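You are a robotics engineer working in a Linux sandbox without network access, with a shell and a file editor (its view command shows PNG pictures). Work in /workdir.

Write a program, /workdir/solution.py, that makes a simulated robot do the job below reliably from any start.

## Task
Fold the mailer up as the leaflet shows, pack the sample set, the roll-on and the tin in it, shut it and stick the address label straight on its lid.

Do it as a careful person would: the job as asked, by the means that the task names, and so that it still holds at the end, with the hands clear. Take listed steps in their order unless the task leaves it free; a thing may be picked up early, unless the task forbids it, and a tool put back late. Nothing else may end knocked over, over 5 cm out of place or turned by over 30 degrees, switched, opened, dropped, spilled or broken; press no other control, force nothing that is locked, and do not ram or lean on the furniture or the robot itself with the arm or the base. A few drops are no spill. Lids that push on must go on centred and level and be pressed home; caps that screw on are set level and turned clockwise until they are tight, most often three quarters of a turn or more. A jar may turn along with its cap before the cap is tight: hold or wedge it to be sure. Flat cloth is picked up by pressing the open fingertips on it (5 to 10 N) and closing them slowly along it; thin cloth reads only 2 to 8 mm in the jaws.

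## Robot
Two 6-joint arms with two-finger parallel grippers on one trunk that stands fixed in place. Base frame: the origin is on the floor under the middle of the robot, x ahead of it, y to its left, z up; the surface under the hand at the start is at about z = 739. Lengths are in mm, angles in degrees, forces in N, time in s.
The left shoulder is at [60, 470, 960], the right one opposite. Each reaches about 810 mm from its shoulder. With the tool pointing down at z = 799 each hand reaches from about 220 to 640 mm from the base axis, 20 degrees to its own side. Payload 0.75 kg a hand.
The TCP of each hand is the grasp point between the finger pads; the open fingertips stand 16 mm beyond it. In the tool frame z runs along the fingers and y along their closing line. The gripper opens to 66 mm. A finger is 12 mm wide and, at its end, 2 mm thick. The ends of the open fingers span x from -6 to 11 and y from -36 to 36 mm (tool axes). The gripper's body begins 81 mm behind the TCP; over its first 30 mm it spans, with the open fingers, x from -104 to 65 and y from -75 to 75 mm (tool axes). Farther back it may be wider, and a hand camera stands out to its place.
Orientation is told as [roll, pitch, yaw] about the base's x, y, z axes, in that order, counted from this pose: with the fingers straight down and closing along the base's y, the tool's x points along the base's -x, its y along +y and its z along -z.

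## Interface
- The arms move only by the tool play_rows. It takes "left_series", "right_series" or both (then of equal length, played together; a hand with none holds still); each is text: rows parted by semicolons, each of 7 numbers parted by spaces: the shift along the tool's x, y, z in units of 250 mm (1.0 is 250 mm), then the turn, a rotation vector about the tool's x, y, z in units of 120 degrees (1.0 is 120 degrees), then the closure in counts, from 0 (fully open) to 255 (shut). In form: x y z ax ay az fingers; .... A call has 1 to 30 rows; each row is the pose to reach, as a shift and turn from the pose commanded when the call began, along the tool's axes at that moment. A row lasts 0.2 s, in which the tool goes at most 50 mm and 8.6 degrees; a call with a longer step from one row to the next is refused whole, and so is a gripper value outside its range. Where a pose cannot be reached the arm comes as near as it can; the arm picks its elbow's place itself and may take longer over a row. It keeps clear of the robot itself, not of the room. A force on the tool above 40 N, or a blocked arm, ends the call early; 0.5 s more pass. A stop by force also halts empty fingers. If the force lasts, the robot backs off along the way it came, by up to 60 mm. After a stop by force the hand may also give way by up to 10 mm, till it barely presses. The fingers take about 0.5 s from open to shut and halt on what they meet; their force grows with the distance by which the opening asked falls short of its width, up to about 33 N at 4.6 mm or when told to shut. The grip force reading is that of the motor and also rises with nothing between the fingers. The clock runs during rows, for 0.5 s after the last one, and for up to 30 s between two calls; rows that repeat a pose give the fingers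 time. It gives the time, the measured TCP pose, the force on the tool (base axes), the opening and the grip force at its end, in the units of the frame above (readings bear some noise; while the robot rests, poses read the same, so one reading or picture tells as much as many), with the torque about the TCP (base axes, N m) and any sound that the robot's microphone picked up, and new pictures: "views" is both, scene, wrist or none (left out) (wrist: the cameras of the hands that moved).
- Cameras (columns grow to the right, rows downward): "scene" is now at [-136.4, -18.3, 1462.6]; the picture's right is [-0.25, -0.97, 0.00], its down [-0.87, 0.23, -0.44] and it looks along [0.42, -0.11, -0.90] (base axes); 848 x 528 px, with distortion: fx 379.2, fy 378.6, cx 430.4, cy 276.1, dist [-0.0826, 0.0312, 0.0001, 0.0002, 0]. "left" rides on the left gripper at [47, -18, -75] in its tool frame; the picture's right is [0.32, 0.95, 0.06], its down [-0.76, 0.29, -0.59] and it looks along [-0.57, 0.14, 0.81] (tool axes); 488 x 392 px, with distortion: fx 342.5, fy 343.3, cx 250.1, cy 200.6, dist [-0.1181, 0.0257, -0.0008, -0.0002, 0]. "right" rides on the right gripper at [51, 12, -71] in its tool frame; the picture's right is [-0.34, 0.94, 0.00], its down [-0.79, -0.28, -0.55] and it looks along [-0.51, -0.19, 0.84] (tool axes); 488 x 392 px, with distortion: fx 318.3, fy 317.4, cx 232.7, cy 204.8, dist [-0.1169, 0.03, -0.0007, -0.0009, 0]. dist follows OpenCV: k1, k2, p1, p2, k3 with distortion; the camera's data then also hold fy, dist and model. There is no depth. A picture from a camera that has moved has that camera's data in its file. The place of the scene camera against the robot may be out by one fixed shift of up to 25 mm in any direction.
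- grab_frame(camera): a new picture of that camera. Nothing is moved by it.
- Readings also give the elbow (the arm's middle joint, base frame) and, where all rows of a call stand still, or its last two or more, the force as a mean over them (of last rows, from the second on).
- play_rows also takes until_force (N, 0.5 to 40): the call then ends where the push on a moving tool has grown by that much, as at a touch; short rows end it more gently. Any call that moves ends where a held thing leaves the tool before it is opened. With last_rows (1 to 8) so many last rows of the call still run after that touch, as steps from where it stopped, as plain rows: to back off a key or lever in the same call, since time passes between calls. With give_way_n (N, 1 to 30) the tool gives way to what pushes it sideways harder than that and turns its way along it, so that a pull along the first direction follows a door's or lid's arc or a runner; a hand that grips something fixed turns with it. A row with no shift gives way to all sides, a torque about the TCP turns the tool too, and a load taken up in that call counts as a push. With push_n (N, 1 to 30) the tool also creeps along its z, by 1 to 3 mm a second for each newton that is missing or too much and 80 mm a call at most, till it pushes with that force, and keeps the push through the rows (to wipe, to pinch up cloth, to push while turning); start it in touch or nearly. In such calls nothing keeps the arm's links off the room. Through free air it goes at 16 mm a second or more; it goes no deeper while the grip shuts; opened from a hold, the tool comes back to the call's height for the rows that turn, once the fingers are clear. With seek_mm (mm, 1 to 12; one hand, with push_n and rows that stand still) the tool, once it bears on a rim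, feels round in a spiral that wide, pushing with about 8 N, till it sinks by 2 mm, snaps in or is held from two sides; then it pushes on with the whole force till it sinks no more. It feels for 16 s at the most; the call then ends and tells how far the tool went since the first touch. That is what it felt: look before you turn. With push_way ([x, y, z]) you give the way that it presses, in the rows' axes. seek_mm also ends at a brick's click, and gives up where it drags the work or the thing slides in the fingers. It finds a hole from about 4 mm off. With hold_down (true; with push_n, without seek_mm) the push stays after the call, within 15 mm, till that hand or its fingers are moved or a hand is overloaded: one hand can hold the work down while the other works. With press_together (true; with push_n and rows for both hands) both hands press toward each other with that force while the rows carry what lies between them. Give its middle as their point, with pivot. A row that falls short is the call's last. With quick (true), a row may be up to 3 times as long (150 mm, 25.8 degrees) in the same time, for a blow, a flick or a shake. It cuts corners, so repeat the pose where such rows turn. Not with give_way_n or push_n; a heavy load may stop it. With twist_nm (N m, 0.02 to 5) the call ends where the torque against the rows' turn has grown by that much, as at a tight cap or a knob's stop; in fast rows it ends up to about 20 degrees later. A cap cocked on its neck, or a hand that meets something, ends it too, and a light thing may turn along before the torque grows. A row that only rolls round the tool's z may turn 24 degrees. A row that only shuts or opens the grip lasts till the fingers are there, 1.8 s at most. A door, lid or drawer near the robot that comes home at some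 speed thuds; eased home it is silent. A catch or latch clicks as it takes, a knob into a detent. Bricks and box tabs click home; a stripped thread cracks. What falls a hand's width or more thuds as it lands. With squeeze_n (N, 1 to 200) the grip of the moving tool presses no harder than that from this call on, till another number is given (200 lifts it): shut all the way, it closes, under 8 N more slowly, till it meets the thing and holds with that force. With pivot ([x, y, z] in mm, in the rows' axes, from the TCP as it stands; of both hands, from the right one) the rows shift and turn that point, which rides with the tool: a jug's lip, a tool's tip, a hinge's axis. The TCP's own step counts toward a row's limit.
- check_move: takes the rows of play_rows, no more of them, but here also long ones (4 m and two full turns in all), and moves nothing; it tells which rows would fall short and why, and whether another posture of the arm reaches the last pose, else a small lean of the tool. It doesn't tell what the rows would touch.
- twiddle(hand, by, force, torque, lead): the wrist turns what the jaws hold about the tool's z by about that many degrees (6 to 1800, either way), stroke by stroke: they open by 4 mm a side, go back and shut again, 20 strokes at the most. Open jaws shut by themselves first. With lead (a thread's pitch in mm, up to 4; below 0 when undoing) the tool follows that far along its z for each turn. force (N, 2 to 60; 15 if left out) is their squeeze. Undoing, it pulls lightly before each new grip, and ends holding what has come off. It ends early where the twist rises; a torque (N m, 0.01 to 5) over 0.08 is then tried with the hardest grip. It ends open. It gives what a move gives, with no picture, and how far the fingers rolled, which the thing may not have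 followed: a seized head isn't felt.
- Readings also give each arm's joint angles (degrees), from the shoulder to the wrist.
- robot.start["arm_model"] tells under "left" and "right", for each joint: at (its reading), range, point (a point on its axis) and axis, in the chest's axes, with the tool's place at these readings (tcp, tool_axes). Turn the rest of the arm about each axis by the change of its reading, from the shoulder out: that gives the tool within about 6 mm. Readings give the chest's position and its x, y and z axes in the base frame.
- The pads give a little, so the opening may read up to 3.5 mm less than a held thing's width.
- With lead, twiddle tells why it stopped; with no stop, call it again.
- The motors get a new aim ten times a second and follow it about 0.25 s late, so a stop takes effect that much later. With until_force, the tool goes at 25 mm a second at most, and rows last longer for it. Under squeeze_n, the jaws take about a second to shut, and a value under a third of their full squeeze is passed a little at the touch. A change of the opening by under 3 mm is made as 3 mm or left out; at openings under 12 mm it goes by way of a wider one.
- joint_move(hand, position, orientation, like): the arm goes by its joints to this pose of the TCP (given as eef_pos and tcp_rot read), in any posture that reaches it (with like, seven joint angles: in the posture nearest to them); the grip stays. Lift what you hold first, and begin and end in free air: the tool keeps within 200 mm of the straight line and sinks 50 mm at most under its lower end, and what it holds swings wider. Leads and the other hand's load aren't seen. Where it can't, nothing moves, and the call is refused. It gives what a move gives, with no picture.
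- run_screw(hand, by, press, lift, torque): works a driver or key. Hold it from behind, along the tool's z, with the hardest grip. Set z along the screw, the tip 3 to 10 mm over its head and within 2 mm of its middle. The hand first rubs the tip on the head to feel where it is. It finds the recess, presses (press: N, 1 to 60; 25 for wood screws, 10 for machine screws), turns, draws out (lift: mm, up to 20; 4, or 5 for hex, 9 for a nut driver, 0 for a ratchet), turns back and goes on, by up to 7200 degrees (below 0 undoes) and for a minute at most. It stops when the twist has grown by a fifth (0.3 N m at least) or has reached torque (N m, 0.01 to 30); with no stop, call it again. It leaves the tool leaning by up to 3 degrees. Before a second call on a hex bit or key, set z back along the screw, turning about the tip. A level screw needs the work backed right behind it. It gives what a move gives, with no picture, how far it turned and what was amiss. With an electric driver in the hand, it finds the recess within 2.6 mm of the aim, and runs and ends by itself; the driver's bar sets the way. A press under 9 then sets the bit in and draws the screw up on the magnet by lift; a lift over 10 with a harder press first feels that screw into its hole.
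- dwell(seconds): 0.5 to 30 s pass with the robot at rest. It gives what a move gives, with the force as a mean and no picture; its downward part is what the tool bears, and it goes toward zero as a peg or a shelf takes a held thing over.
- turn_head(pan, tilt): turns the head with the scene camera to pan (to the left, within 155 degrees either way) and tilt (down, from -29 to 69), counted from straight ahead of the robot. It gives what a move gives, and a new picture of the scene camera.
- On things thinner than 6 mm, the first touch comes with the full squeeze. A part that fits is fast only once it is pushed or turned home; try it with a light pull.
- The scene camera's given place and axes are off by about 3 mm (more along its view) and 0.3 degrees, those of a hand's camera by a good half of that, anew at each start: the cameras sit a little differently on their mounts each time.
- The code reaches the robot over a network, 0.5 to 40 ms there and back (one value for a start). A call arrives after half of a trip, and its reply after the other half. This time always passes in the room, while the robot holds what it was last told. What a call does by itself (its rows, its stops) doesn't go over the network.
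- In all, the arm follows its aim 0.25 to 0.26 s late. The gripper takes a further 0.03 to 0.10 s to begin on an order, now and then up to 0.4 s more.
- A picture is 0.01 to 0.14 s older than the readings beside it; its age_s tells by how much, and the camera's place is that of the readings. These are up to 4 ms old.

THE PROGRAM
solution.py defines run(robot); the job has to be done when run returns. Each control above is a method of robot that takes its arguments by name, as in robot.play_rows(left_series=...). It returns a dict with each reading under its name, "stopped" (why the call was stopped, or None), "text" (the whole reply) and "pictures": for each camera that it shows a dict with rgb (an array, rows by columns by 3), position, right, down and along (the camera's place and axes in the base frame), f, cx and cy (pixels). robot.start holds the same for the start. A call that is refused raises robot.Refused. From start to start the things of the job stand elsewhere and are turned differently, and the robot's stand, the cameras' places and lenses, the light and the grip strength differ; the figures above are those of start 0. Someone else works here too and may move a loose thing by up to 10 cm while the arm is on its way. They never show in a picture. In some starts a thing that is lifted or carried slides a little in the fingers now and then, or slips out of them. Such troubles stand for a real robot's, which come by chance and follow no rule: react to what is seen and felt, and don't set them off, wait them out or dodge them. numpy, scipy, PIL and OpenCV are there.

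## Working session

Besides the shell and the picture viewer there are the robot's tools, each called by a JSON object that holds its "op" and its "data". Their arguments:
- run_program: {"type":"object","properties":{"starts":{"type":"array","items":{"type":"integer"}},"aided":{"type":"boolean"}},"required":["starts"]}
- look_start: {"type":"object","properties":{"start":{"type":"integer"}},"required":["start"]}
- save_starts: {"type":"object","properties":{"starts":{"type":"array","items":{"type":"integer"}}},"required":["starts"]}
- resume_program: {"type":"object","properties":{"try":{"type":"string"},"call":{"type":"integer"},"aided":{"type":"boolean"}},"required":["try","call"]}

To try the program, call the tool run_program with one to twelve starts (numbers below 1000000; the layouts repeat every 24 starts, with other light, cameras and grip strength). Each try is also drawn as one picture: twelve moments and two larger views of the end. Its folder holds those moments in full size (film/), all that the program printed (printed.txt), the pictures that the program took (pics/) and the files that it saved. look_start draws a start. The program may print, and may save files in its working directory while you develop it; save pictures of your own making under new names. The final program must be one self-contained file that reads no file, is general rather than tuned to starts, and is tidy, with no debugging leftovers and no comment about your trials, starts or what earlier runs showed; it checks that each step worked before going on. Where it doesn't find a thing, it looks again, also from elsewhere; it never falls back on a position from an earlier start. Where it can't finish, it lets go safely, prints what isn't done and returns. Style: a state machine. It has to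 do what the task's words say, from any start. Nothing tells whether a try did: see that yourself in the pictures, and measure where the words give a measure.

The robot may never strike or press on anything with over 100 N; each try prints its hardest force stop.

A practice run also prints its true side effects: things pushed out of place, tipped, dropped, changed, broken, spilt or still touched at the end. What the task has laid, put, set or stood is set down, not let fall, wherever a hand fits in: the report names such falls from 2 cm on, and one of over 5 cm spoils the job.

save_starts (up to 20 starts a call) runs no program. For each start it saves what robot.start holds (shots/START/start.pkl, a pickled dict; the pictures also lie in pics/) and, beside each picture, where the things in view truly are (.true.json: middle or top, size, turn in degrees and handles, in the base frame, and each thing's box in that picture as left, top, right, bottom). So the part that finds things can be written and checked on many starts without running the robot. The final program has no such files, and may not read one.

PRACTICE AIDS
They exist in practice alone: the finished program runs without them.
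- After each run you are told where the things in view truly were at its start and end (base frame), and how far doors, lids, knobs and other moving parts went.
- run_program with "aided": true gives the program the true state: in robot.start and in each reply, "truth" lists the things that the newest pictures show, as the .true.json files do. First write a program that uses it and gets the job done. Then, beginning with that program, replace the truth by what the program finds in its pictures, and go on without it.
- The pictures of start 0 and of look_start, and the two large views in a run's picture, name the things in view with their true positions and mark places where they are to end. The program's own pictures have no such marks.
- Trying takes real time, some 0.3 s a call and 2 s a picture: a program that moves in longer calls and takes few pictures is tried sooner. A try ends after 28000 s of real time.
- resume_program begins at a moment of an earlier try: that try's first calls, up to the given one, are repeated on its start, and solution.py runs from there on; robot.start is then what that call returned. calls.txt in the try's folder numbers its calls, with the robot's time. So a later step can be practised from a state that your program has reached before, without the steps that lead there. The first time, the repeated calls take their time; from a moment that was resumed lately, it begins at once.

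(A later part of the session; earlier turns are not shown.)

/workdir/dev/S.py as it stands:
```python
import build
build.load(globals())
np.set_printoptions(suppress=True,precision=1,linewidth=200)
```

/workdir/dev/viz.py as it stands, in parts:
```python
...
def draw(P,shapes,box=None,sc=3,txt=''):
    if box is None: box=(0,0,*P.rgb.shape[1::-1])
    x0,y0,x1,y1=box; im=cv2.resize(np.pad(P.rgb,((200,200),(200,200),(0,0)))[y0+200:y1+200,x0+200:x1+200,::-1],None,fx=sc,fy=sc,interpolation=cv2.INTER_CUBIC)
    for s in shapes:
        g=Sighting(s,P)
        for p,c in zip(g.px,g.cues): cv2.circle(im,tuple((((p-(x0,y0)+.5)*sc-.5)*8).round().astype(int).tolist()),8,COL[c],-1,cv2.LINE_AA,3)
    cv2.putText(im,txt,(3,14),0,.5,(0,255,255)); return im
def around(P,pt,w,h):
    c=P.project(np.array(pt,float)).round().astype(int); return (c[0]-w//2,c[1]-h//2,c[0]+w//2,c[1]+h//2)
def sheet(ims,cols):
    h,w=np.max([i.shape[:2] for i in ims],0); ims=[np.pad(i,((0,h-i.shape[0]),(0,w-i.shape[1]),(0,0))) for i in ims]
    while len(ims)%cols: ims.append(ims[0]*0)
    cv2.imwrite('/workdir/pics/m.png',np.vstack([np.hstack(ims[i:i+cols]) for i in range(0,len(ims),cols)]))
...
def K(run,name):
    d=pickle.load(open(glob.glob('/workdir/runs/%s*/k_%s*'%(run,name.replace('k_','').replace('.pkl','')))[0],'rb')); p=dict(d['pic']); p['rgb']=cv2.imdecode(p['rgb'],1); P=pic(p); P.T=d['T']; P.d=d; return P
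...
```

```bash
cd /workdir/dev && cat harness.py; cat exp.py loader.py; cat ed.py; cat viz.py; ls
```

```text
# tracing and truth stand-ins (development only)
from S import *
import sys, pickle, time
def short(n): return ''.join(w[0] for w in n.split()) if ' ' in n else n
def showp(P): return '(%.0f %.0f y%.0f'%(*P[:2,3],round(heading(P[:3,0]))+0.)+(' t%.0f)'%np.degrees(np.arccos(P[2,2])) if P[2,2]<.9996 else ')')
def show(M): return showp(M.place)+' '+' '.join('%s:%.0f'%(short(n),a) for n,a in M.folds.items() if abs(a)>1.5)
def iv(v): return ','.join('%.0f'%x for x in np.round(v)+0.)
def caller(skip=('30_motion','harness')):
    f=sys._getframe(1)
    while f.f_back and (any(s in f.f_code.co_filename for s in skip) or f.f_code.co_name in('each','<lambda>','<listcomp>','<dictcomp>','approach','leave','prepare')): f=f.f_back
    return '%s:%d'%(f.f_code.co_name,f.f_lineno)
class TRig(Rig):
    def __init__(s,robot):
        s.n=0; s.truth={}; s.tz=None; s.last={}; s.quiet=False; s.local=type(robot).__name__=='Fake'; s.W=np.eye(4); super().__init__(robot); s.note(robot.start)
    def note(s,r):
        for t in r.get('truth',[]): s.truth[t['name']]=dict(t,n=s.n)
        if s.tz is None and 'mailer' in s.truth: s.tz=s.truth['mailer']['centre'][2]-1.5
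    def real(s):
        if s.local: return s.robot.mailer()
        m=s.truth['mailer']; M=Mailer(s.W@pose(vec(*m['centre'])-(0,0,s.tz+1.5),turn('z',m['yaw']+90)@turn('x',m['tilt'])))
        for n,t in s.truth.items():
            if 'now' in t and n[7:] in PANELS: M.folds[n[7:]]=t['now']
        return M
    keep=None; was={}
    def call(s,c,**a):
        if not s.local:
            with open('states.pkl','ab') as g: pickle.dump(dict(n=s.n,arms=s.arms,truth=s.truth,tz=s.tz,W=s.W,clicks=s.clicks,keep=s.keep() if s.keep else None),g)
        try: r=super().call(c,**a)
        except Refusal as e: print('\n   REFUSED',caller(),str(e)[:200],end=''); raise
        s.n+=1; s.note(r); s.t=r.get("time_s",getattr(s,"t",0))
        if s.quiet and not r.get('stopped') or c=='grab_frame' or c=='dwell' and a['seconds']<1 and not r.get('heard'): return r
        o='  %d %.0fs %s'%(s.n,r.get('time_s',0),caller()); M=s.real() if s.local or 'mailer' in s.truth else None
        if M is not None:
            now={'place':showp(M.place),**{short(n):'%s:%.0f'%(short(n),round(v)+0.) for n,v in M.folds.items()}}
            for n in (*GOODS,'address label'):
                if n in s.truth: t=s.truth[n]; now[n]='%s(%s y%.0f t%.0f)'%(n[:4],iv(apply(s.W,t['centre'])-(0,0,s.tz)),t['yaw'],t['tilt'])
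            o+=' '+' '.join(v for k,v in now.items() if s.last.get(k,k+':0')!=v); s.last=now
        if s.local: o+=' | '+' '.join('%s=%.0f'%kv for kv in s.robot.touch.items() if kv[1]>.05 and not abs(kv[1]-s.was.get(kv[0],0))<.35*kv[1]); s.was=dict(s.robot.touch); o=o+' '+r['text']; s.robot.touch={}
        else:
            ex={k:r[k] for k in r if not k.startswith(('left_','right_','chest','head','time','text','truth','pictures','stops','stopped')) and 'allow a turn' not in k}
            if ex: o+=' '+str(ex)
        if r.get('stopped'): o+=' (left tool)' if 'left the tool' in r['stopped'] else ' STOPPED '+r['stopped'][:90]
        if c=='joint_move': o+=' q '+iv(s.arms[a['hand']].q)
        print('\n'+o,end=''); return r
    split=0; after=None
    def move_both(s,paths,*a,**k):
        n=max(map(len,paths.values()))
        if s.split and n>s.split+1:
            for i in range(0,n,s.split):
                s.move_both({h:p[i:i+s.split] or p[-1:] for h,p in paths.items()},*a,**k)
                if s.after: s.after(list(paths)[0])
            return
        try: super().move_both(paths,*a,**k)
        finally:
            if not s.quiet:
                for h in paths: arm=s.arms[h]; print(' [%s lag %s F %s o%.0f]'%(h[0].upper(),iv(arm.lag),iv(arm.force),arm.opening),end='')
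def flatten(M): return M.moved(spot(*M.place[:2,3],heading(M.place[:3,0])))
class TEyes(Eyes):
    cheat=True
    def picture(s,camera):
        P=super().picture(camera); r=s.rig; d=dict(r.reply['pictures'][camera]); d['rgb']=cv2.imencode('.png',d['rgb'])[1]; P.id='k_%03d_%s.pkl'%(r.n,camera)
        pickle.dump(dict(pic=d,T=P.T,cam=camera,truth=dict(r.truth),W=r.W,tz=r.tz,by=caller(('30_motion','harness','50_eyes')),mailer=(s.mailer.place,s.mailer.folds),arms={h:dict(pose=a.pose,q=a.q,opening=a.opening,points=apply(a.footing,a.joints.forward(a.q+a.offsets)[1])) for h,a in r.arms.items()}),open(P.id,'wb'))
        s.ids=getattr(s,'ids',[])+[P.id]; return P
    def calibrate_arms(s):
        s.rig.quiet=True
        try: super().calibrate_arms()
        finally: s.rig.quiet=False
    def sight_blank(s,side):
        r=super().sight_blank(side); print('\n# sights',side,len(r),end=''); s.gauge=True; return r
    def observe(s,side=None,*loose):
        r=s.rig; prior=s.mailer; s.ids=[]; n0=r.n
        if getattr(s,'gauge',0) and 'mailer' in r.truth: r.W=np.eye(4); r.W=pose((*(prior.place-r.real().place)[:2,3],0)); s.gauge=False; print('\n# gauge',iv(r.W[:2,3]),end='')
        t=time.process_time()
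        try: M=super().observe(side,*loose)
        finally:
            T=r.real() if 'mailer' in r.truth else None; fresh=[n for n in PANELS if r.truth.get('mailer '+n,{}).get('n',-1)>n0]; by=caller(('30_motion','harness','50_eyes'))
            with open('obs.pkl','ab') as g: pickle.dump(dict(n=r.n,by=by,ids=s.ids,prior=(prior.place,prior.folds),loose=loose,true=T and (T.place,T.folds),fresh=fresh),g)
        o='\n# %d %s'%(r.n,by)
        if T:
            d=inverse(T.place)@M.place; o+=' '+showp(T.place)+' '+' '.join('%s:%.0f'%(short(n),T.folds[n]) for n in PANELS if n in loose or n in fresh and abs(T.folds[n]-prior.folds[n])>4)
            o+=' ERR '+iv([*d[:2,3],heading(d[:3,0])])+' '+' '.join('%s%+.0f'%(short(n),M.folds[n]-T.folds[n]) for n in fresh if abs(M.folds[n]-T.folds[n])>5)
            if s.cheat: s.mailer=flatten(T).folded({n:prior.folds[n] for n in PANELS if n not in fresh})
        else: o+=' '+showp(M.place)+' '+' '.join('%s:%.0f'%(short(n),M.folds[n]) for n in PANELS if n in loose or abs(M.folds[n]-prior.folds[n])>4)
        print(o,end=''); return s.mailer
    def search(s,solid,picture,grid,*a):
        f=super().search(solid,picture,grid,*a); r=s.rig; n=next((n for n,g in GOODS.items() if (g.rim,g.foot,g.round)==(solid.rim,solid.foot,solid.round)),'address label'); o='\n# %s %s '%(picture.id[2:-4],n)
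        if f: o+=showp(f.place)
        if f and n in r.truth: t=r.truth[n]; o+=' ERR '+iv([*(f.place[:2,3]-apply(r.W,t['centre'])[:2]),0 if f.round else wrap(heading(f.place[:3,0])-t['yaw']-90*(n not in GOODS),180)])
        print(o,end=''); return f
class LocalEyes(Eyes):
    def picture(s,c): return None
    def observe(s,*a): s.mailer=flatten(s.rig.real()); return s.mailer
    def seek(s,name,solid,*a):
        b=s.rig.robot.d.body(name); return replace(solid,place=spot(*b.xpos[:2]*1000,heading(b.xmat.reshape(3,3)[:,0])))
    def search(s,solid,*a): return s.seek(next(n for n,g in GOODS.items() if g.rim==solid.rim),solid)
class TJob(Job):
    until=None
    def step(s):
        if s.state.name==s.until: s.state=State.DONE; return
        s.rig.keep=lambda:dict(eyes={k:v for k,v in s.eyes.__dict__.items() if k!='rig'},state=s.state.name,job={k:v for k,v in s.__dict__.items() if k not in('rig','eyes','state','failures','until') and not isinstance(v,Hands)})
        print('\n## %d %.0fs %s '%(s.rig.n,getattr(s.rig,"t",0),s.state.name),end=''); super().step()
    def recover(s): print('#! recover',end=''); super().recover()
def start(robot,run=None,n=None):
    if run is None: rig=TRig(robot); return rig,TJob(rig,TEyes(rig))
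    with open(f'/workdir/runs/{run}/states.pkl','rb') as g:
        while True:
            d=pickle.load(g)
            if d['n']==n: break
    rig=TRig.__new__(TRig); k=d.pop('keep'); rig.__dict__.update(d,robot=robot,reply=robot.start,last={},quiet=False,local=False); rig.note(robot.start)
    e=TEyes(rig); e.__dict__.update(k['eyes']); J=TJob(rig,e); J.__dict__.update(k['job']); J.state=State[k['state']]; return rig,J
def local(k=0,items=None,**kw):
    import sim,viz
    st,tr,tz=viz.shot(k); L=spot(*tr['address label']['centre'][:2],tr['address label']['yaw']+90); FD=L@spot(43,0)
    its=[(n,(items or {}).get(n[:1],(*tr[n]['centre'][:2],tr[n]['yaw'])),tr[n]['size']) for n in GOODS]
    f=sim.Fake(**{'place':(*tr['mailer']['centre'][:2],tr['mailer']['yaw']+90),'feeder':(*FD[:2,3],heading(FD[:3,0])),'items':its,**kw}); rig=TRig(f)
    for a in rig.arms.values(): a.aim=Way(a.pose,66)
    e=LocalEyes(rig); e.observe(); e.label=replace(LABEL,place=L); e.table_edge,e.leaflet=pickle.load(open('lines.pkl','rb'))[k]
    e.goods={n:e.seek(n,replace(g,size=vec(*tr[n]['size'][:2]))) for n,g in GOODS.items()}
    return f,rig,TJob(rig,e)
def qrange(f):
    for h in SIDES: q=np.array(f.qlog[h]); print('\n',h,q.min(0).round(),q.max(0).round(),'min|j5|',abs(q[:,4]).min().round(),end='')
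def qs(arm,ways,seed=(0,50,0),every=1):
    import copy
    a=copy.copy(arm); a.joints=copy.copy(arm.joints); a.joints.range=arm.joints.range.copy(); a.joints.range[[3,5]]=(-999,999); q=vec(45,35,85,*seed); o=[]
    for i,w in enumerate(ways):
        q,m=a.angles_for(w.pose,q)
        if i%every==0 or i==len(ways)-1: o.append(iv(q)+('!%.0f'%m if m>1 else ''))
    print(arm.side,'  '.join(o))
import S; S.TRIES=2
rig,J=start(robot); J.run()
import sys, traceback, shutil
sys.path.insert(0,'/workdir/dev')
def run(robot):
    env={'robot':robot}
    out=open('out.txt','w',buffering=1); old=sys.stdout; sys.stdout=out
    src=open('/workdir/dev/exp.py').read(); open('exp.py','w').write(src)
    import build; open('built.py','w').write(build.text())
    try: exec(compile('from harness import *\n'+src,'exp','exec'),env)
    except Exception: traceback.print_exc(file=out)
    try: env["rig"].call("grab_frame",camera="scene")
    except Exception: pass
    sys.stdout=old; out.close()
# helper: replace a def (function or method) in a source file by name, or append to the last class
import re,textwrap
def put(path,src):
    path='/workdir/dev/src/'+path; s=open(path).read()
    for m in re.finditer(r'(?ms)^( *)def (\w+)\(.*?(?=^\1def |\Z)',src):
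        ind,name,new=m.group(1),m.group(2),m.group(0).rstrip()+'\n'
        o=re.search(r'(?m)^%sdef %s\(.*\n(?:(?:%s .*)?\n)*'%(ind,name,ind),s)
        if o: old=o.group(0); s=s[:o.start()]+new+old[len(old.rstrip())+1:]+s[o.end():]
        else: s=s.rstrip()+('\n\n' if ind else '\n\n\n')+new
    open(path,'w').write(s)
def drop(path,*names):
    path='/workdir/dev/src/'+path; s=open(path).read()
    for n in names:
        s,k=re.subn(r'(?m)^( *)def %s\(.*\n(?:(?:\1 .*)?\n)*'%n,'',s); assert k==1,n
    open(path,'w').write(s)
def sub(path,*pairs):
    path='/workdir/dev/src/'+path; s=open(path).read()
    for a,b in zip(pairs[::2],pairs[1::2]): assert a in s,a; s=s.replace(a,b)
    open(path,'w').write(s)
from S import *
import pickle,json,glob
COL={1:(0,255,0),2:(0,255,255),3:(255,128,0),4:(255,0,255),5:(0,0,255),6:(0,0,255),7:(0,255,255),8:(0,255,0)}
def pic(d):
    P=Picture(d); P.rgb=np.array(d['rgb']); return P
def draw(P,shapes,box=None,sc=3,txt=''):
    if box is None: box=(0,0,*P.rgb.shape[1::-1])
    x0,y0,x1,y1=box; im=cv2.resize(np.pad(P.rgb,((200,200),(200,200),(0,0)))[y0+200:y1+200,x0+200:x1+200,::-1],None,fx=sc,fy=sc,interpolation=cv2.INTER_CUBIC)
    for s in shapes:
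        g=Sighting(s,P)
        for p,c in zip(g.px,g.cues): cv2.circle(im,tuple((((p-(x0,y0)+.5)*sc-.5)*8).round().astype(int).tolist()),8,COL[c],-1,cv2.LINE_AA,3)
    cv2.putText(im,txt,(3,14),0,.5,(0,255,255)); return im
def around(P,pt,w,h):
    c=P.project(np.array(pt,float)).round().astype(int); return (c[0]-w//2,c[1]-h//2,c[0]+w//2,c[1]+h//2)
def sheet(ims,cols):
    h,w=np.max([i.shape[:2] for i in ims],0); ims=[np.pad(i,((0,h-i.shape[0]),(0,w-i.shape[1]),(0,0))) for i in ims]
    while len(ims)%cols: ims.append(ims[0]*0)
    cv2.imwrite('/workdir/pics/m.png',np.vstack([np.hstack(ims[i:i+cols]) for i in range(0,len(ims),cols)]))
def true_mailer(truth,tz):
    m=truth['mailer']; return Mailer(spot(*m['centre'][:2],m['yaw']+90)).folded({n[7:]:t['now'] for n,t in truth.items() if 'now' in t and n[7:] in PANELS})
def kload(run,n,cam='scene'):
    d=pickle.load(open(glob.glob('/workdir/runs/%03d_*/k_%03d_%s.pkl'%(run,n,cam))[0],'rb')); return pic(d['pic']),d
def shot(k):
    st=pickle.load(open(f'/workdir/shots/{k}/start.pkl','rb')); tr={t['name']:t for t in json.load(open(f'/workdir/shots/{k}/pics/000_scene.true.json'))['things']}
    return st,tr,tr['mailer']['centre'][2]-1.5
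SHOTS=list(range(12))+list(range(24,36))
def K(run,name):
    d=pickle.load(open(glob.glob('/workdir/runs/%s*/k_%s*'%(run,name.replace('k_','').replace('.pkl','')))[0],'rb')); p=dict(d['pic']); p['rgb']=cv2.imdecode(p['rgb'],1); P=pic(p); P.T=d['T']; P.d=d; return P
def observations(run):
    out=[]
    with open(glob.glob('/workdir/runs/%s*/obs.pkl'%run)[0],'rb') as g:
        while True:
            try: out.append(dict(pickle.load(g),run=run))
            except EOFError: return out
def OB(run,n):
    o=next(o for o in observations(run) if o['n']==n); return load_obs(o)
def load_obs(o):
    prior=Mailer(*o['prior']); T=Mailer(*o['true']); T=Mailer(spot(*T.place[:2,3],heading(T.place[:3,0])),{n:T.folds[n] if n in o['fresh'] else prior.folds[n] for n in PANELS})
    return [K(o['run'],i) for i in o['ids']],prior,T,o
def view(P,M,txt='',w=400):
    if P.d['cam']=='scene': return draw(P,[M],around(P,apply(M.place,(20,0,50)),240,192),w/240,txt)
    return draw(P,[M],sc=w/488,txt=txt)
S.py
__pycache__
blank.py
build.py
cal0.pkl
cal1.pkl
clr.py
core.py
crop.py
d1.py
d2.py
d3.py
des.py
e_.py
ed.py
exp.py
harness.py
l0.py
l1.py
lab.py
last
lines.pkl
loader.py
mont.py
o1
o2
old_hands3.py
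old_hands7.py
old_harness7.py
p2.sh
pre1.py
q1.py
q2.py
q3.py
q4.py
show
sim.py
src
t1.py
t10.py
t11.py
t12.py
t13.py
t14.py
t15.py
t16.py
t17.py
t18.py
t19.py
t2.py
t20.py
t21.py
t22.py
t23.py
t24.py
t25.py
t26.py
t3.py
t4.py
t5.py
t6.py
t7.py
t8.py
t9.py
top.py
viz.py
```

```bash
cd /workdir/dev && cat l1.py; wc -l sim.py; ls ../runs | tail -20; ls ../runs/058_start4 | head -80; cat show
```

```text
# usage: l1.py "kwargs" "code" [sheet args]
from harness import *
def F(**k):
    return {n:k[short(n)] for n in PANELS if short(n) in k}
W=dict(fw=95,bw=95); E=dict(W,fw=90.5,bw=90.5,lfe=82,lbe=82,rfe=82,rbe=82); SD=dict(low=2,lwt=7,liw=14,row=2,rwt=7,riw=14)
L=dict(E,lfe=90,lbe=90,low=90,lwt=90,liw=90); B=dict(L,rfe=90,rbe=90,row=90,rwt=90,riw=90); PK=dict(s=(527,152,90),t=(527,70,0),r=(582,150,90))
kw=eval('dict(%s)'%sys.argv[1]); split=kw.pop('split',0); quiet=kw.pop('quiet',0)
f,rig,J=local(**kw); rig.split=split; rig.quiet=quiet; H=J.folding; C=J.carrying; O=H.eyes.observe
def setf(**k):
    for n,a in F(**k).items(): i=f.N.index(n); f.rest[i]=a; f.d.qpos[f.ja[i]]=np.radians(a)
    O()
def go(a,b): J.state=State[a]; J.until=b; J.run()
import S; S.TRIES=1
try: exec(sys.argv[2])
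except Trouble as e: print('\nTROUBLE',e)
print('\nEND %.0fs'%f.d.time,show(f.mailer()),*[n[0]+iv(f.d.body(n).xpos*1000) for n in GOODS],end=''); qrange(f); print()
if quiet: print(' '.join('%s=%.0f'%kv for kv in f.touch.items()))
if len(sys.argv)>3: T=lambda a,b,n=8:np.linspace(a,b,n); eval('f.sheet(%s)'%sys.argv[3])
140 sim.py
050_start0
052_start0
052_start7
052_start9
053_start0
053_start2
053_start7
053_start9
054_start0
054_start2
054_start7
054_start9
056_start7
057_start7
058_start1
058_start3
058_start4
058_start5
058_start6
058_start8
built.py
calls.txt
exp.py
film
film.png
k_004_scene.pkl
k_007_left.pkl
k_010_left.pkl
k_013_left.pkl
k_016_left.pkl
k_019_left.pkl
k_022_left.pkl
k_025_left.pkl
k_028_left.pkl
k_033_left.pkl
k_036_left.pkl
k_041_left.pkl
k_046_right.pkl
k_049_right.pkl
k_052_right.pkl
k_055_right.pkl
k_058_right.pkl
k_061_right.pkl
k_064_right.pkl
k_067_right.pkl
k_072_right.pkl
k_075_right.pkl
k_080_right.pkl
k_083_scene.pkl
k_084_scene.pkl
k_085_scene.pkl
k_086_scene.pkl
k_087_scene.pkl
k_088_scene.pkl
k_092_left.pkl
k_101_left.pkl
k_106_left.pkl
k_115_left.pkl
k_123_scene.pkl
k_130_left.pkl
k_131_scene.pkl
k_138_left.pkl
k_139_scene.pkl
k_149_left.pkl
k_150_scene.pkl
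k_158_left.pkl
k_159_scene.pkl
k_169_scene.pkl
k_176_scene.pkl
k_180_right.pkl
k_181_scene.pkl
k_185_left.pkl
k_186_scene.pkl
k_195_right.pkl
k_196_scene.pkl
k_206_right.pkl
k_207_scene.pkl
k_213_right.pkl
k_214_scene.pkl
k_224_left.pkl
k_225_scene.pkl
k_233_scene.pkl
k_237_right.pkl
k_238_scene.pkl
k_244_right.pkl
k_245_scene.pkl
k_250_right.pkl
k_251_scene.pkl
k_257_right.pkl
k_258_scene.pkl
k_263_right.pkl
k_264_scene.pkl
k_273_right.pkl
k_274_scene.pkl
k_282_scene.pkl
k_292_scene.pkl
k_296_right.pkl
k_297_scene.pkl
k_305_left.pkl
k_306_scene.pkl
#!/bin/bash
awk -v a=$2 -v b=$3 '{n=($1=="#"||$1=="##")?$2:$1; if(n+0>0)m=n+0; if(m>=a&&m<=b)print}' /workdir/runs/$1/out.txt | cut -c1-${4:-190}
```

```bash
cd /workdir/dev && grep -a -o '^## [0-9]* [0-9]*s [A-Z_]*' ../runs/058_start4/out.txt | tr '\n' ';'; echo; ./show 058_start4 520 570 170; ls ../runs/058_start4 | grep 'k_[345]' | tr '\n' ' '
```

```text
## 0 0s MEASURE;## 83 116s SURVEY;## 88 116s LAY_OUT;## 102 139s LAY_OUT;## 116 156s LAY_OUT;## 123 168s LAY_OUT;## 123 168s START_BACK_WALL;## 160 234s MOVE_UP;## 176 263s START_FRONT_WALL;## 197 299s FOLD_FRONT_WALL;## 215 338s FOLD_RIGHT_EARS;## 259 432s ROLL_RIGHT_SIDE;## 292 500s FOLD_LEFT_EARS;## 327 577s ROLL_LEFT_SIDE;## 363 650s PACK;## 382 687s PACK;## 400 716s PACK;## 424 783s FOLD_LID_FLAPS;## 494 929s SHUT;## 515 966s SHUT;## 532 996s PEEL_LABEL;## 544 1012s STICK_LABEL;
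# 520 shut_lid:419 (381 -10 y4)  ERR 0,0,0 
  521 972s shut_lid:420 (388 5 y4) lid:92 tf:88 samp(395,-43,10 y10 t0) [R lag 2,3,8 F -2,-6,9 o64]
  522 978s shut_lid:421 (389 5 y4) [R lag -1,-1,-1 F 1,1,2 o60]
  523 980s shut_lid:422  [R lag -1,0,-1 F 2,3,5 o64]
  524 988s shut_lid:423 
  525 990s shut_lid:425 (388 4 y4) lid:91 samp(394,-44,10 y10 t0) [R lag -1,2,5 F -1,-1,-4 o64]
# 528 shut_lid:425 (388 4 y4) lid:91 ERR 0,0,0 
  529 994s shut_lid:425  [R lag -1,0,1 F 5,1,0 o64]
  530 995s release:87  [L lag -2,1,-1 F 5,-2,0 o62]
  531 996s release:89  [L lag -1,2,2 F 4,-2,-1 o62]
# 532 shut:185 (388 4 y4)  ERR 0,0,0 
## 532 996s PEEL_LABEL 
  533 1000s peel:211  q 41,-17,153,31,-26,65
  534 1002s peel:212  [R lag 1,-1,-2 F -3,1,4 o24]
  537 1005s peel:214  [R lag -1,0,-1 F -3,0,3 o24]
  540 1007s peel:216 addr(458,-389,80 y-63 t0) [R lag 0,1,2 F -2,1,0 o0]
  541 1009s peel:218 addr(438,-399,86 y-63 t15) [R lag -2,1,-3 F 2,0,-6 o0]
  542 1010s peel:219 addr(429,-405,130 y-63 t30) [R lag -3,-1,-1 F 3,0,-6 o0]
## 544 1012s STICK_LABEL 
  545 1012s stick:225  q 17,-7,123,-146,-62,93
  546 1015s stick:226 addr(428,-405,130 y-63 t30) [L lag -1,0,0 F -4,5,0 o0]
  547 1018s stick:229 addr(397,-15,96 y-86 t35) [R lag 0,-1,-2 F -1,-6,3 o0]
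# 550 stick:230 (388 4 y4)  ERR -1,0,0 
  553 1023s stick:232 addr(395,-14,78 y-87 t5) [R lag 1,0,1 F -1,-4,5 o0]
  554 1026s dab:245 lid:92 addr(395,-14,78 y-87 t3) [L lag 0,0,5 F -6,10,16 o0]
  555 1027s stick:234 addr(394,-14,74 y-87 t2) [R lag -1,-1,-2 F 2,4,-4 o14]
  556 1028s stick:236 addr(393,-14,72 y-87 t2) [R lag -1,0,0 F 2,6,-4 o14]
  557 1031s stick:237  [R lag 0,2,1 F 1,3,-2 o14]
  558 1032s stick:239  [L lag 0,-1,4 F 2,0,-4 o0]
  559 1034s dab:245 addr(393,-15,72 y-87 t2) [L lag 0,-1,4 F 1,0,13 o0]
  560 1034s stick:239  [L lag -1,-2,8 F 0,0,-3 o0]
  561 1036s dab:245  [L lag -1,0,3 F 0,1,9 o0]
  562 1038s stick:241 addr(393,-14,72 y-87 t2) [L lag 2,2,0 F 5,-4,-2 o0]
# 565 stick:241 (388 4 y4) lid:92 ERR -1,0,0 
  566 1042s stick:241  [L lag 3,0,-1 F 5,-2,0 o0]
k_305_left.pkl k_306_scene.pkl k_312_left.pkl k_313_scene.pkl k_318_left.pkl k_319_scene.pkl k_325_left.pkl k_326_scene.pkl k_331_left.pkl k_332_scene.pkl k_341_left.pkl k_342_scene.pkl k_348_scene.pkl k_358_scene.pkl k_361_scene.pkl k_364_scene.pkl k_368_left.pkl k_380_left.pkl k_381_scene.pkl k_383_scene.pkl k_387_left.pkl k_398_left.pkl k_399_scene.pkl k_401_scene.pkl k_408_scene.pkl k_412_left.pkl k_422_left.pkl k_423_scene.pkl k_431_left.pkl k_432_scene.pkl k_437_left.pkl k_438_scene.pkl k_443_left.pkl k_444_scene.pkl k_450_left.pkl k_451_scene.pkl k_461_right.pkl k_462_scene.pkl k_467_right.pkl k_468_scene.pkl k_473_right.pkl k_474_scene.pkl k_480_right.pkl k_481_scene.pkl k_486_right.pkl k_487_scene.pkl k_492_right.pkl k_493_scene.pkl k_498_right.pkl k_499_scene.pkl k_506_right.pkl k_507_scene.pkl k_511_scene.pkl k_519_right.pkl k_520_scene.pkl k_527_right.pkl k_528_scene.pkl k_532_scene.pkl k_536_right.pkl k_539_right.pkl k_544_right.pkl k_549_right.pkl k_550_scene.pkl k_552_left.pkl k_564_left.pkl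 k_565_scene.pkl 
```

View /workdir/runs/058_start4/film.png

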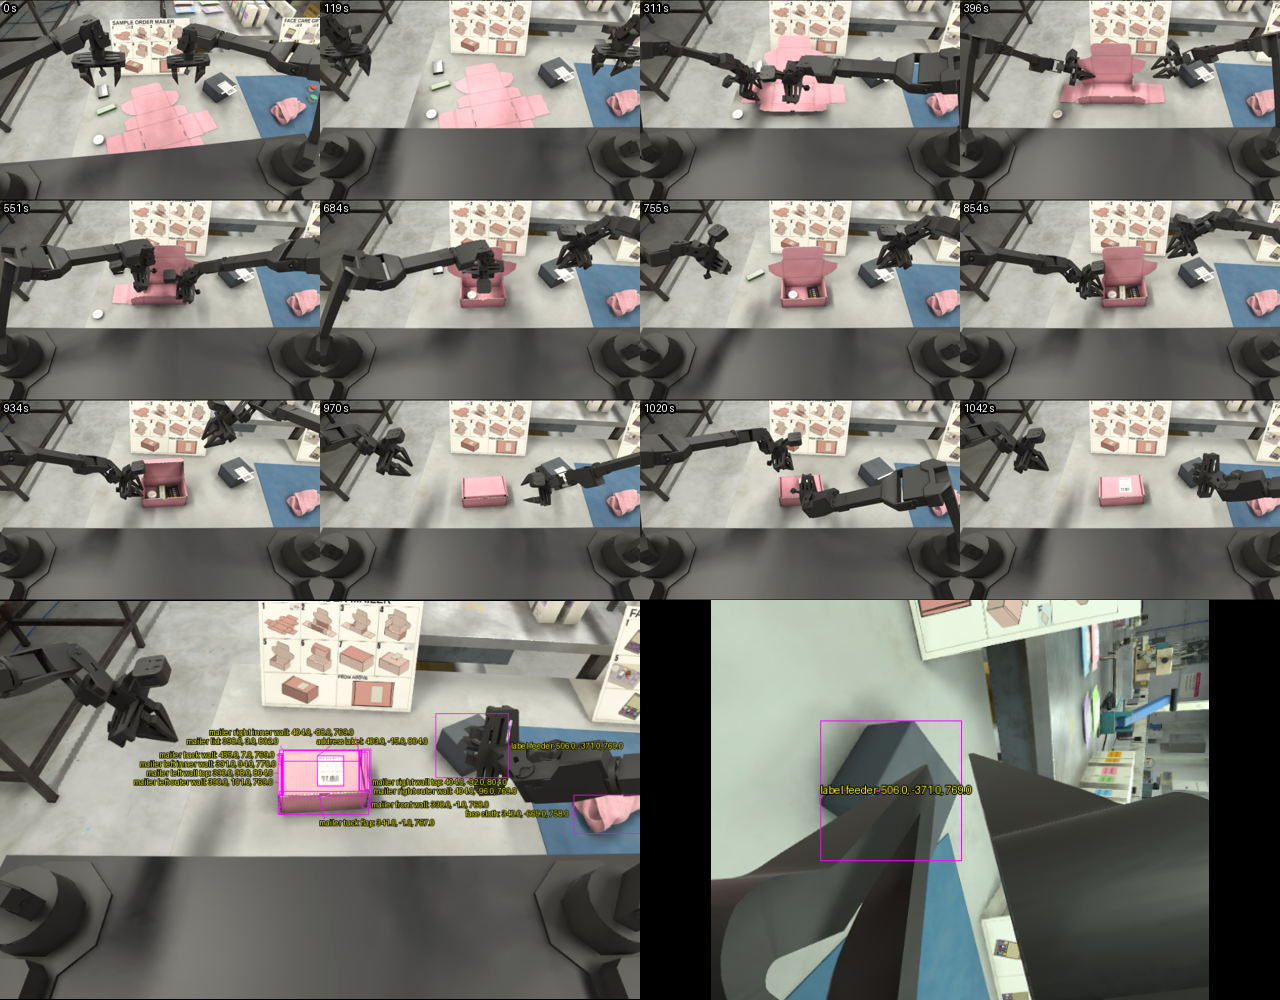

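```bash
cd /workdir/dev && cat > t27.py <<'E'
from viz import *
ims=[]
for n in '536 539 544 549 550 552 564 565 380 398 422 423'.split():
    P=K('058_start4',n)
    if P.d['cam']=='scene': ims.append(draw(P,[],around(P,(400,-60,50),240,192),400/240,n))
    else: ims.append(draw(P,[],sc=400/488,txt=n))
sheet(ims,4)
E
python3 t27.py
```

```text
(no output)
```

View /workdir/pics/m.png

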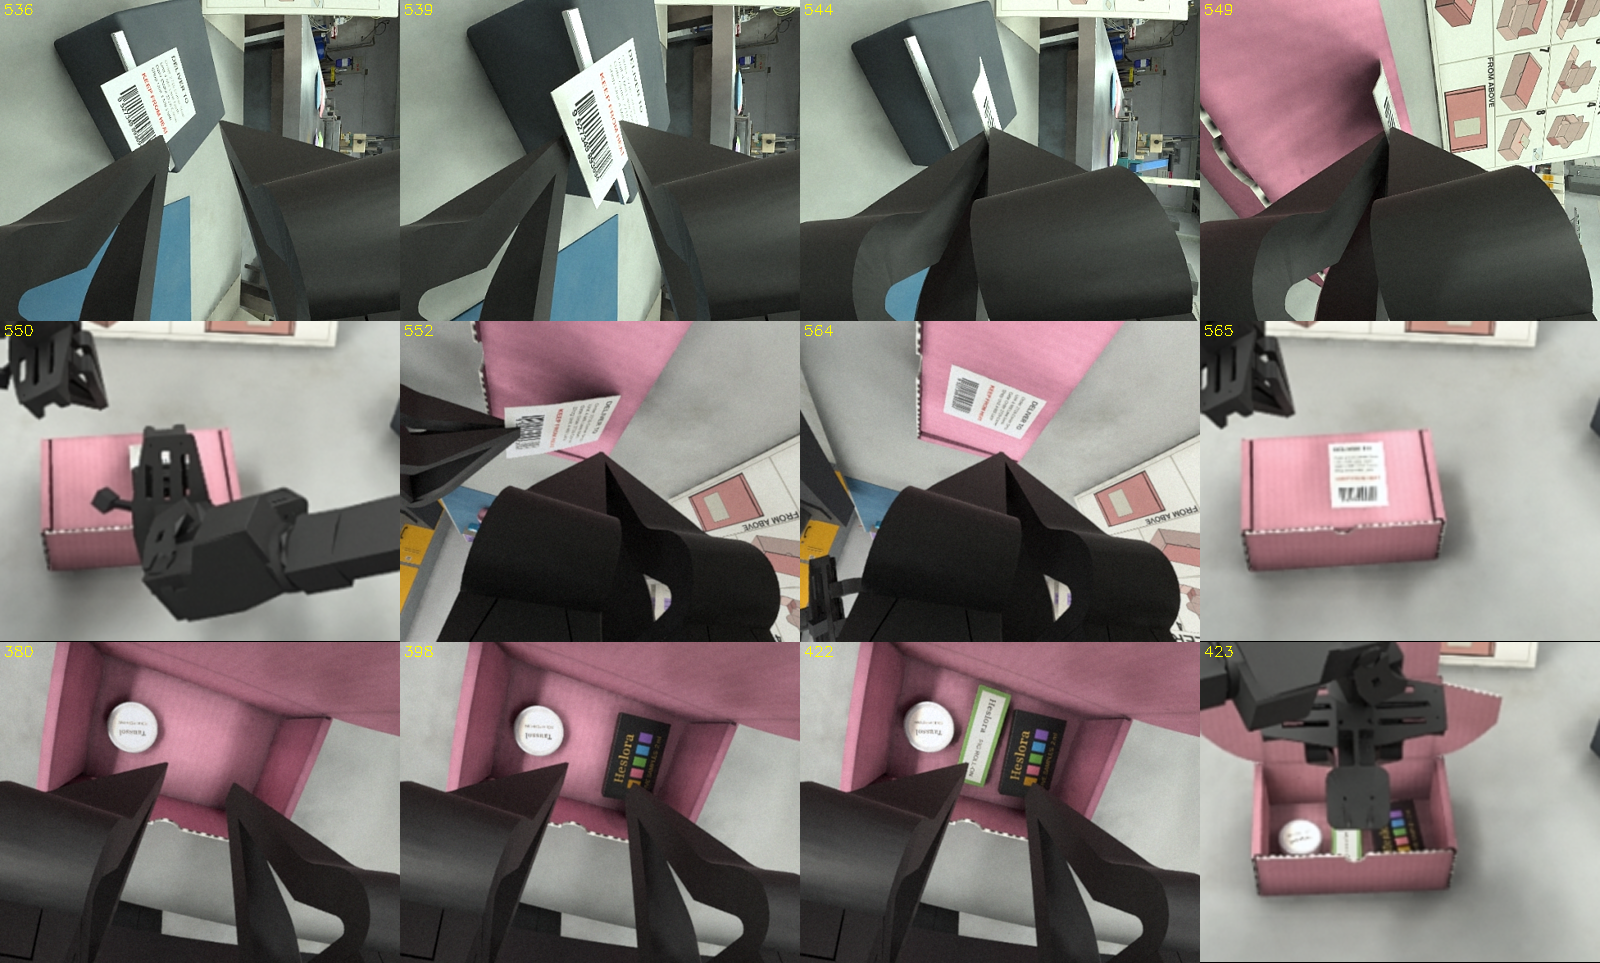

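```bash
cd /workdir/dev && ./show 058_start4 363 424 175
```

```text
  363 650s release:89  [R lag 4,-1,16 F 5,2,-1 o18]
## 363 650s PACK 
# 364 pack:167 (377 -3 y2) lwt:82 ERR 0,-1,0 lwt+15
  365 658s come_over:94  q 27,15,92,12,92,24
  366 659s come_over:95  [L lag 1,-1,0 F 1,-1,2 o66]
# 368_left tin (276 283 y0) ERR -1,-1,0
  369 661s carry:146  [L lag 1,-1,0 F 1,0,2 o66]
  370 662s carry:147  [L lag -1,0,-1 F 1,1,3 o66]
  371 664s carry:149  [L lag -2,0,-2 F 1,0,0 o48]
  372 670s carry:152 tin(341,263,114 y131 t0)
  373 674s carry:152 tin(377,22,98 y106 t1) [L lag 2,0,1 F -3,7,0 o45]
  374 676s carry:153 tin(376,26,10 y106 t1) [L lag 2,4,-1 F -4,6,4 o45]
  375 678s carry:155 tin(377,25,10 y106 t0) [L lag 0,1,-1 F -5,7,2 o57]
  376 680s pack:190  [L lag -1,-1,0 F -4,8,1 o0]
  377 682s pack:191 (377 -2 y2) tin(377,48,10 y106 t0) [L lag -1,-1,1 F -4,6,3 o0]
  378 683s pack:193  [L lag -2,-1,3 F 0,0,-3 o30]
# 381 pack:194 (377 -2 y2)  ERR 0,-1,0 
  382 687s pack:195  [L lag -1,0,2 F 3,-3,0 o30]
## 382 687s PACK 
# 383 pack:167 (377 -2 y2)  ERR 0,-1,0 
  384 689s come_over:94  q 46,-8,123,-28,50,-110
  385 691s come_over:95  [L lag -2,-2,1 F -6,5,0 o66]
# 387_left sample set (562 236 y12) ERR 0,0,0
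  388 694s carry:146  [L lag 2,2,2 F -6,2,1 o66]
  389 695s carry:147  [L lag 2,1,2 F 0,1,2 o66]
  390 696s carry:149  [L lag 2,0,0 F 2,0,4 o51]
  391 702s carry:152 samp(378,-27,96 y2 t0) [L lag 1,-1,1 F -5,9,1 o51]
  392 705s carry:153 (378 -4 y2) samp(379,-23,12 y2 t0) tin(378,46,10 y106 t0) [L lag 2,2,0 F -3,6,6 o52]
  393 706s carry:155 samp(379,-23,10 y2 t0) [L lag 1,2,-3 F -1,3,2 o60]
  394 708s pack:190 samp(379,-24,10 y2 t0) [L lag 2,2,-3 F -3,4,2 o0]
  395 710s pack:191 (379 -7 y2) samp(383,-54,10 y8 t0) tin(379,44,10 y106 t0) [L lag 1,-1,3 F 5,-10,-4 o0]
  396 712s pack:193  [L lag 0,-1,4 F 0,-1,-3 o30]
# 399 pack:194 (379 -7 y2)  ERR 0,-1,0 
  400 716s pack:195  [L lag -1,0,0 F 4,-3,0 o30]
## 400 716s PACK 
# 401 pack:167 (379 -7 y2)  ERR 0,-1,0 
  402 742s come_over:94  q 35,-15,130,0,31,-1
  403 745s come_over:95  [L lag -3,-2,0 F -7,5,0 o0]
  404 748s touch_down:99  [L lag -1,1,0 F 1,0,7 o0]
  405 748s touch_down:100  [L lag 0,0,0 F 4,-2,8 o0]
  406 752s drag:108  [L lag -1,3,1 F 5,-3,2 o0]
  407 755s draw_nearer:128  [L lag 0,0,1 F 4,-1,0 o0]
# 408_scene roll-on (507 240 y-55) ERR -2,-1,0
  409 758s come_over:94 roll(508,241,8 y-55 t0) q 38,17,90,-7,95,-17
  410 760s come_over:95  [L lag -1,-4,-2 F -10,6,0 o66]
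# 412_left roll-on (511 237 y-56) ERR 2,-3,-1
  413 762s carry:146  [L lag 4,0,1 F 9,-6,-4 o46]
  414 764s carry:147  [L lag -2,4,-4 F -10,5,4 o46]
  415 765s carry:149 roll(509,242,8 y-56 t0) [L lag 1,0,-3 F -2,2,1 o30]
  416 771s carry:152 roll(365,135,112 y-178 t1)
  417 773s carry:152 roll(384,-5,96 y-178 t1) [L lag 0,1,0 F -4,8,1 o30]
  418 776s carry:153 samp(383,-55,10 y8 t0) roll(385,-1,10 y-178 t1) [L lag 1,4,0 F -4,8,6 o30]
  419 777s carry:155 (380 -8 y2) samp(384,-57,10 y8 t0) roll(386,-3,10 y-178 t0) tin(379,46,10 y107 t0) [L lag 1,1,0 F -4,5,3 o40]
  420 778s pack:193 tin(380,46,10 y107 t0) [L lag -1,-2,5 F 0,-2,-3 o30]
# 423 pack:194 (380 -8 y2)  ERR 0,-1,0 
  424 783s pack:195  [L lag 1,2,2 F 2,-4,-1 o30]
## 424 783s FOLD_LID_FLAPS 
```

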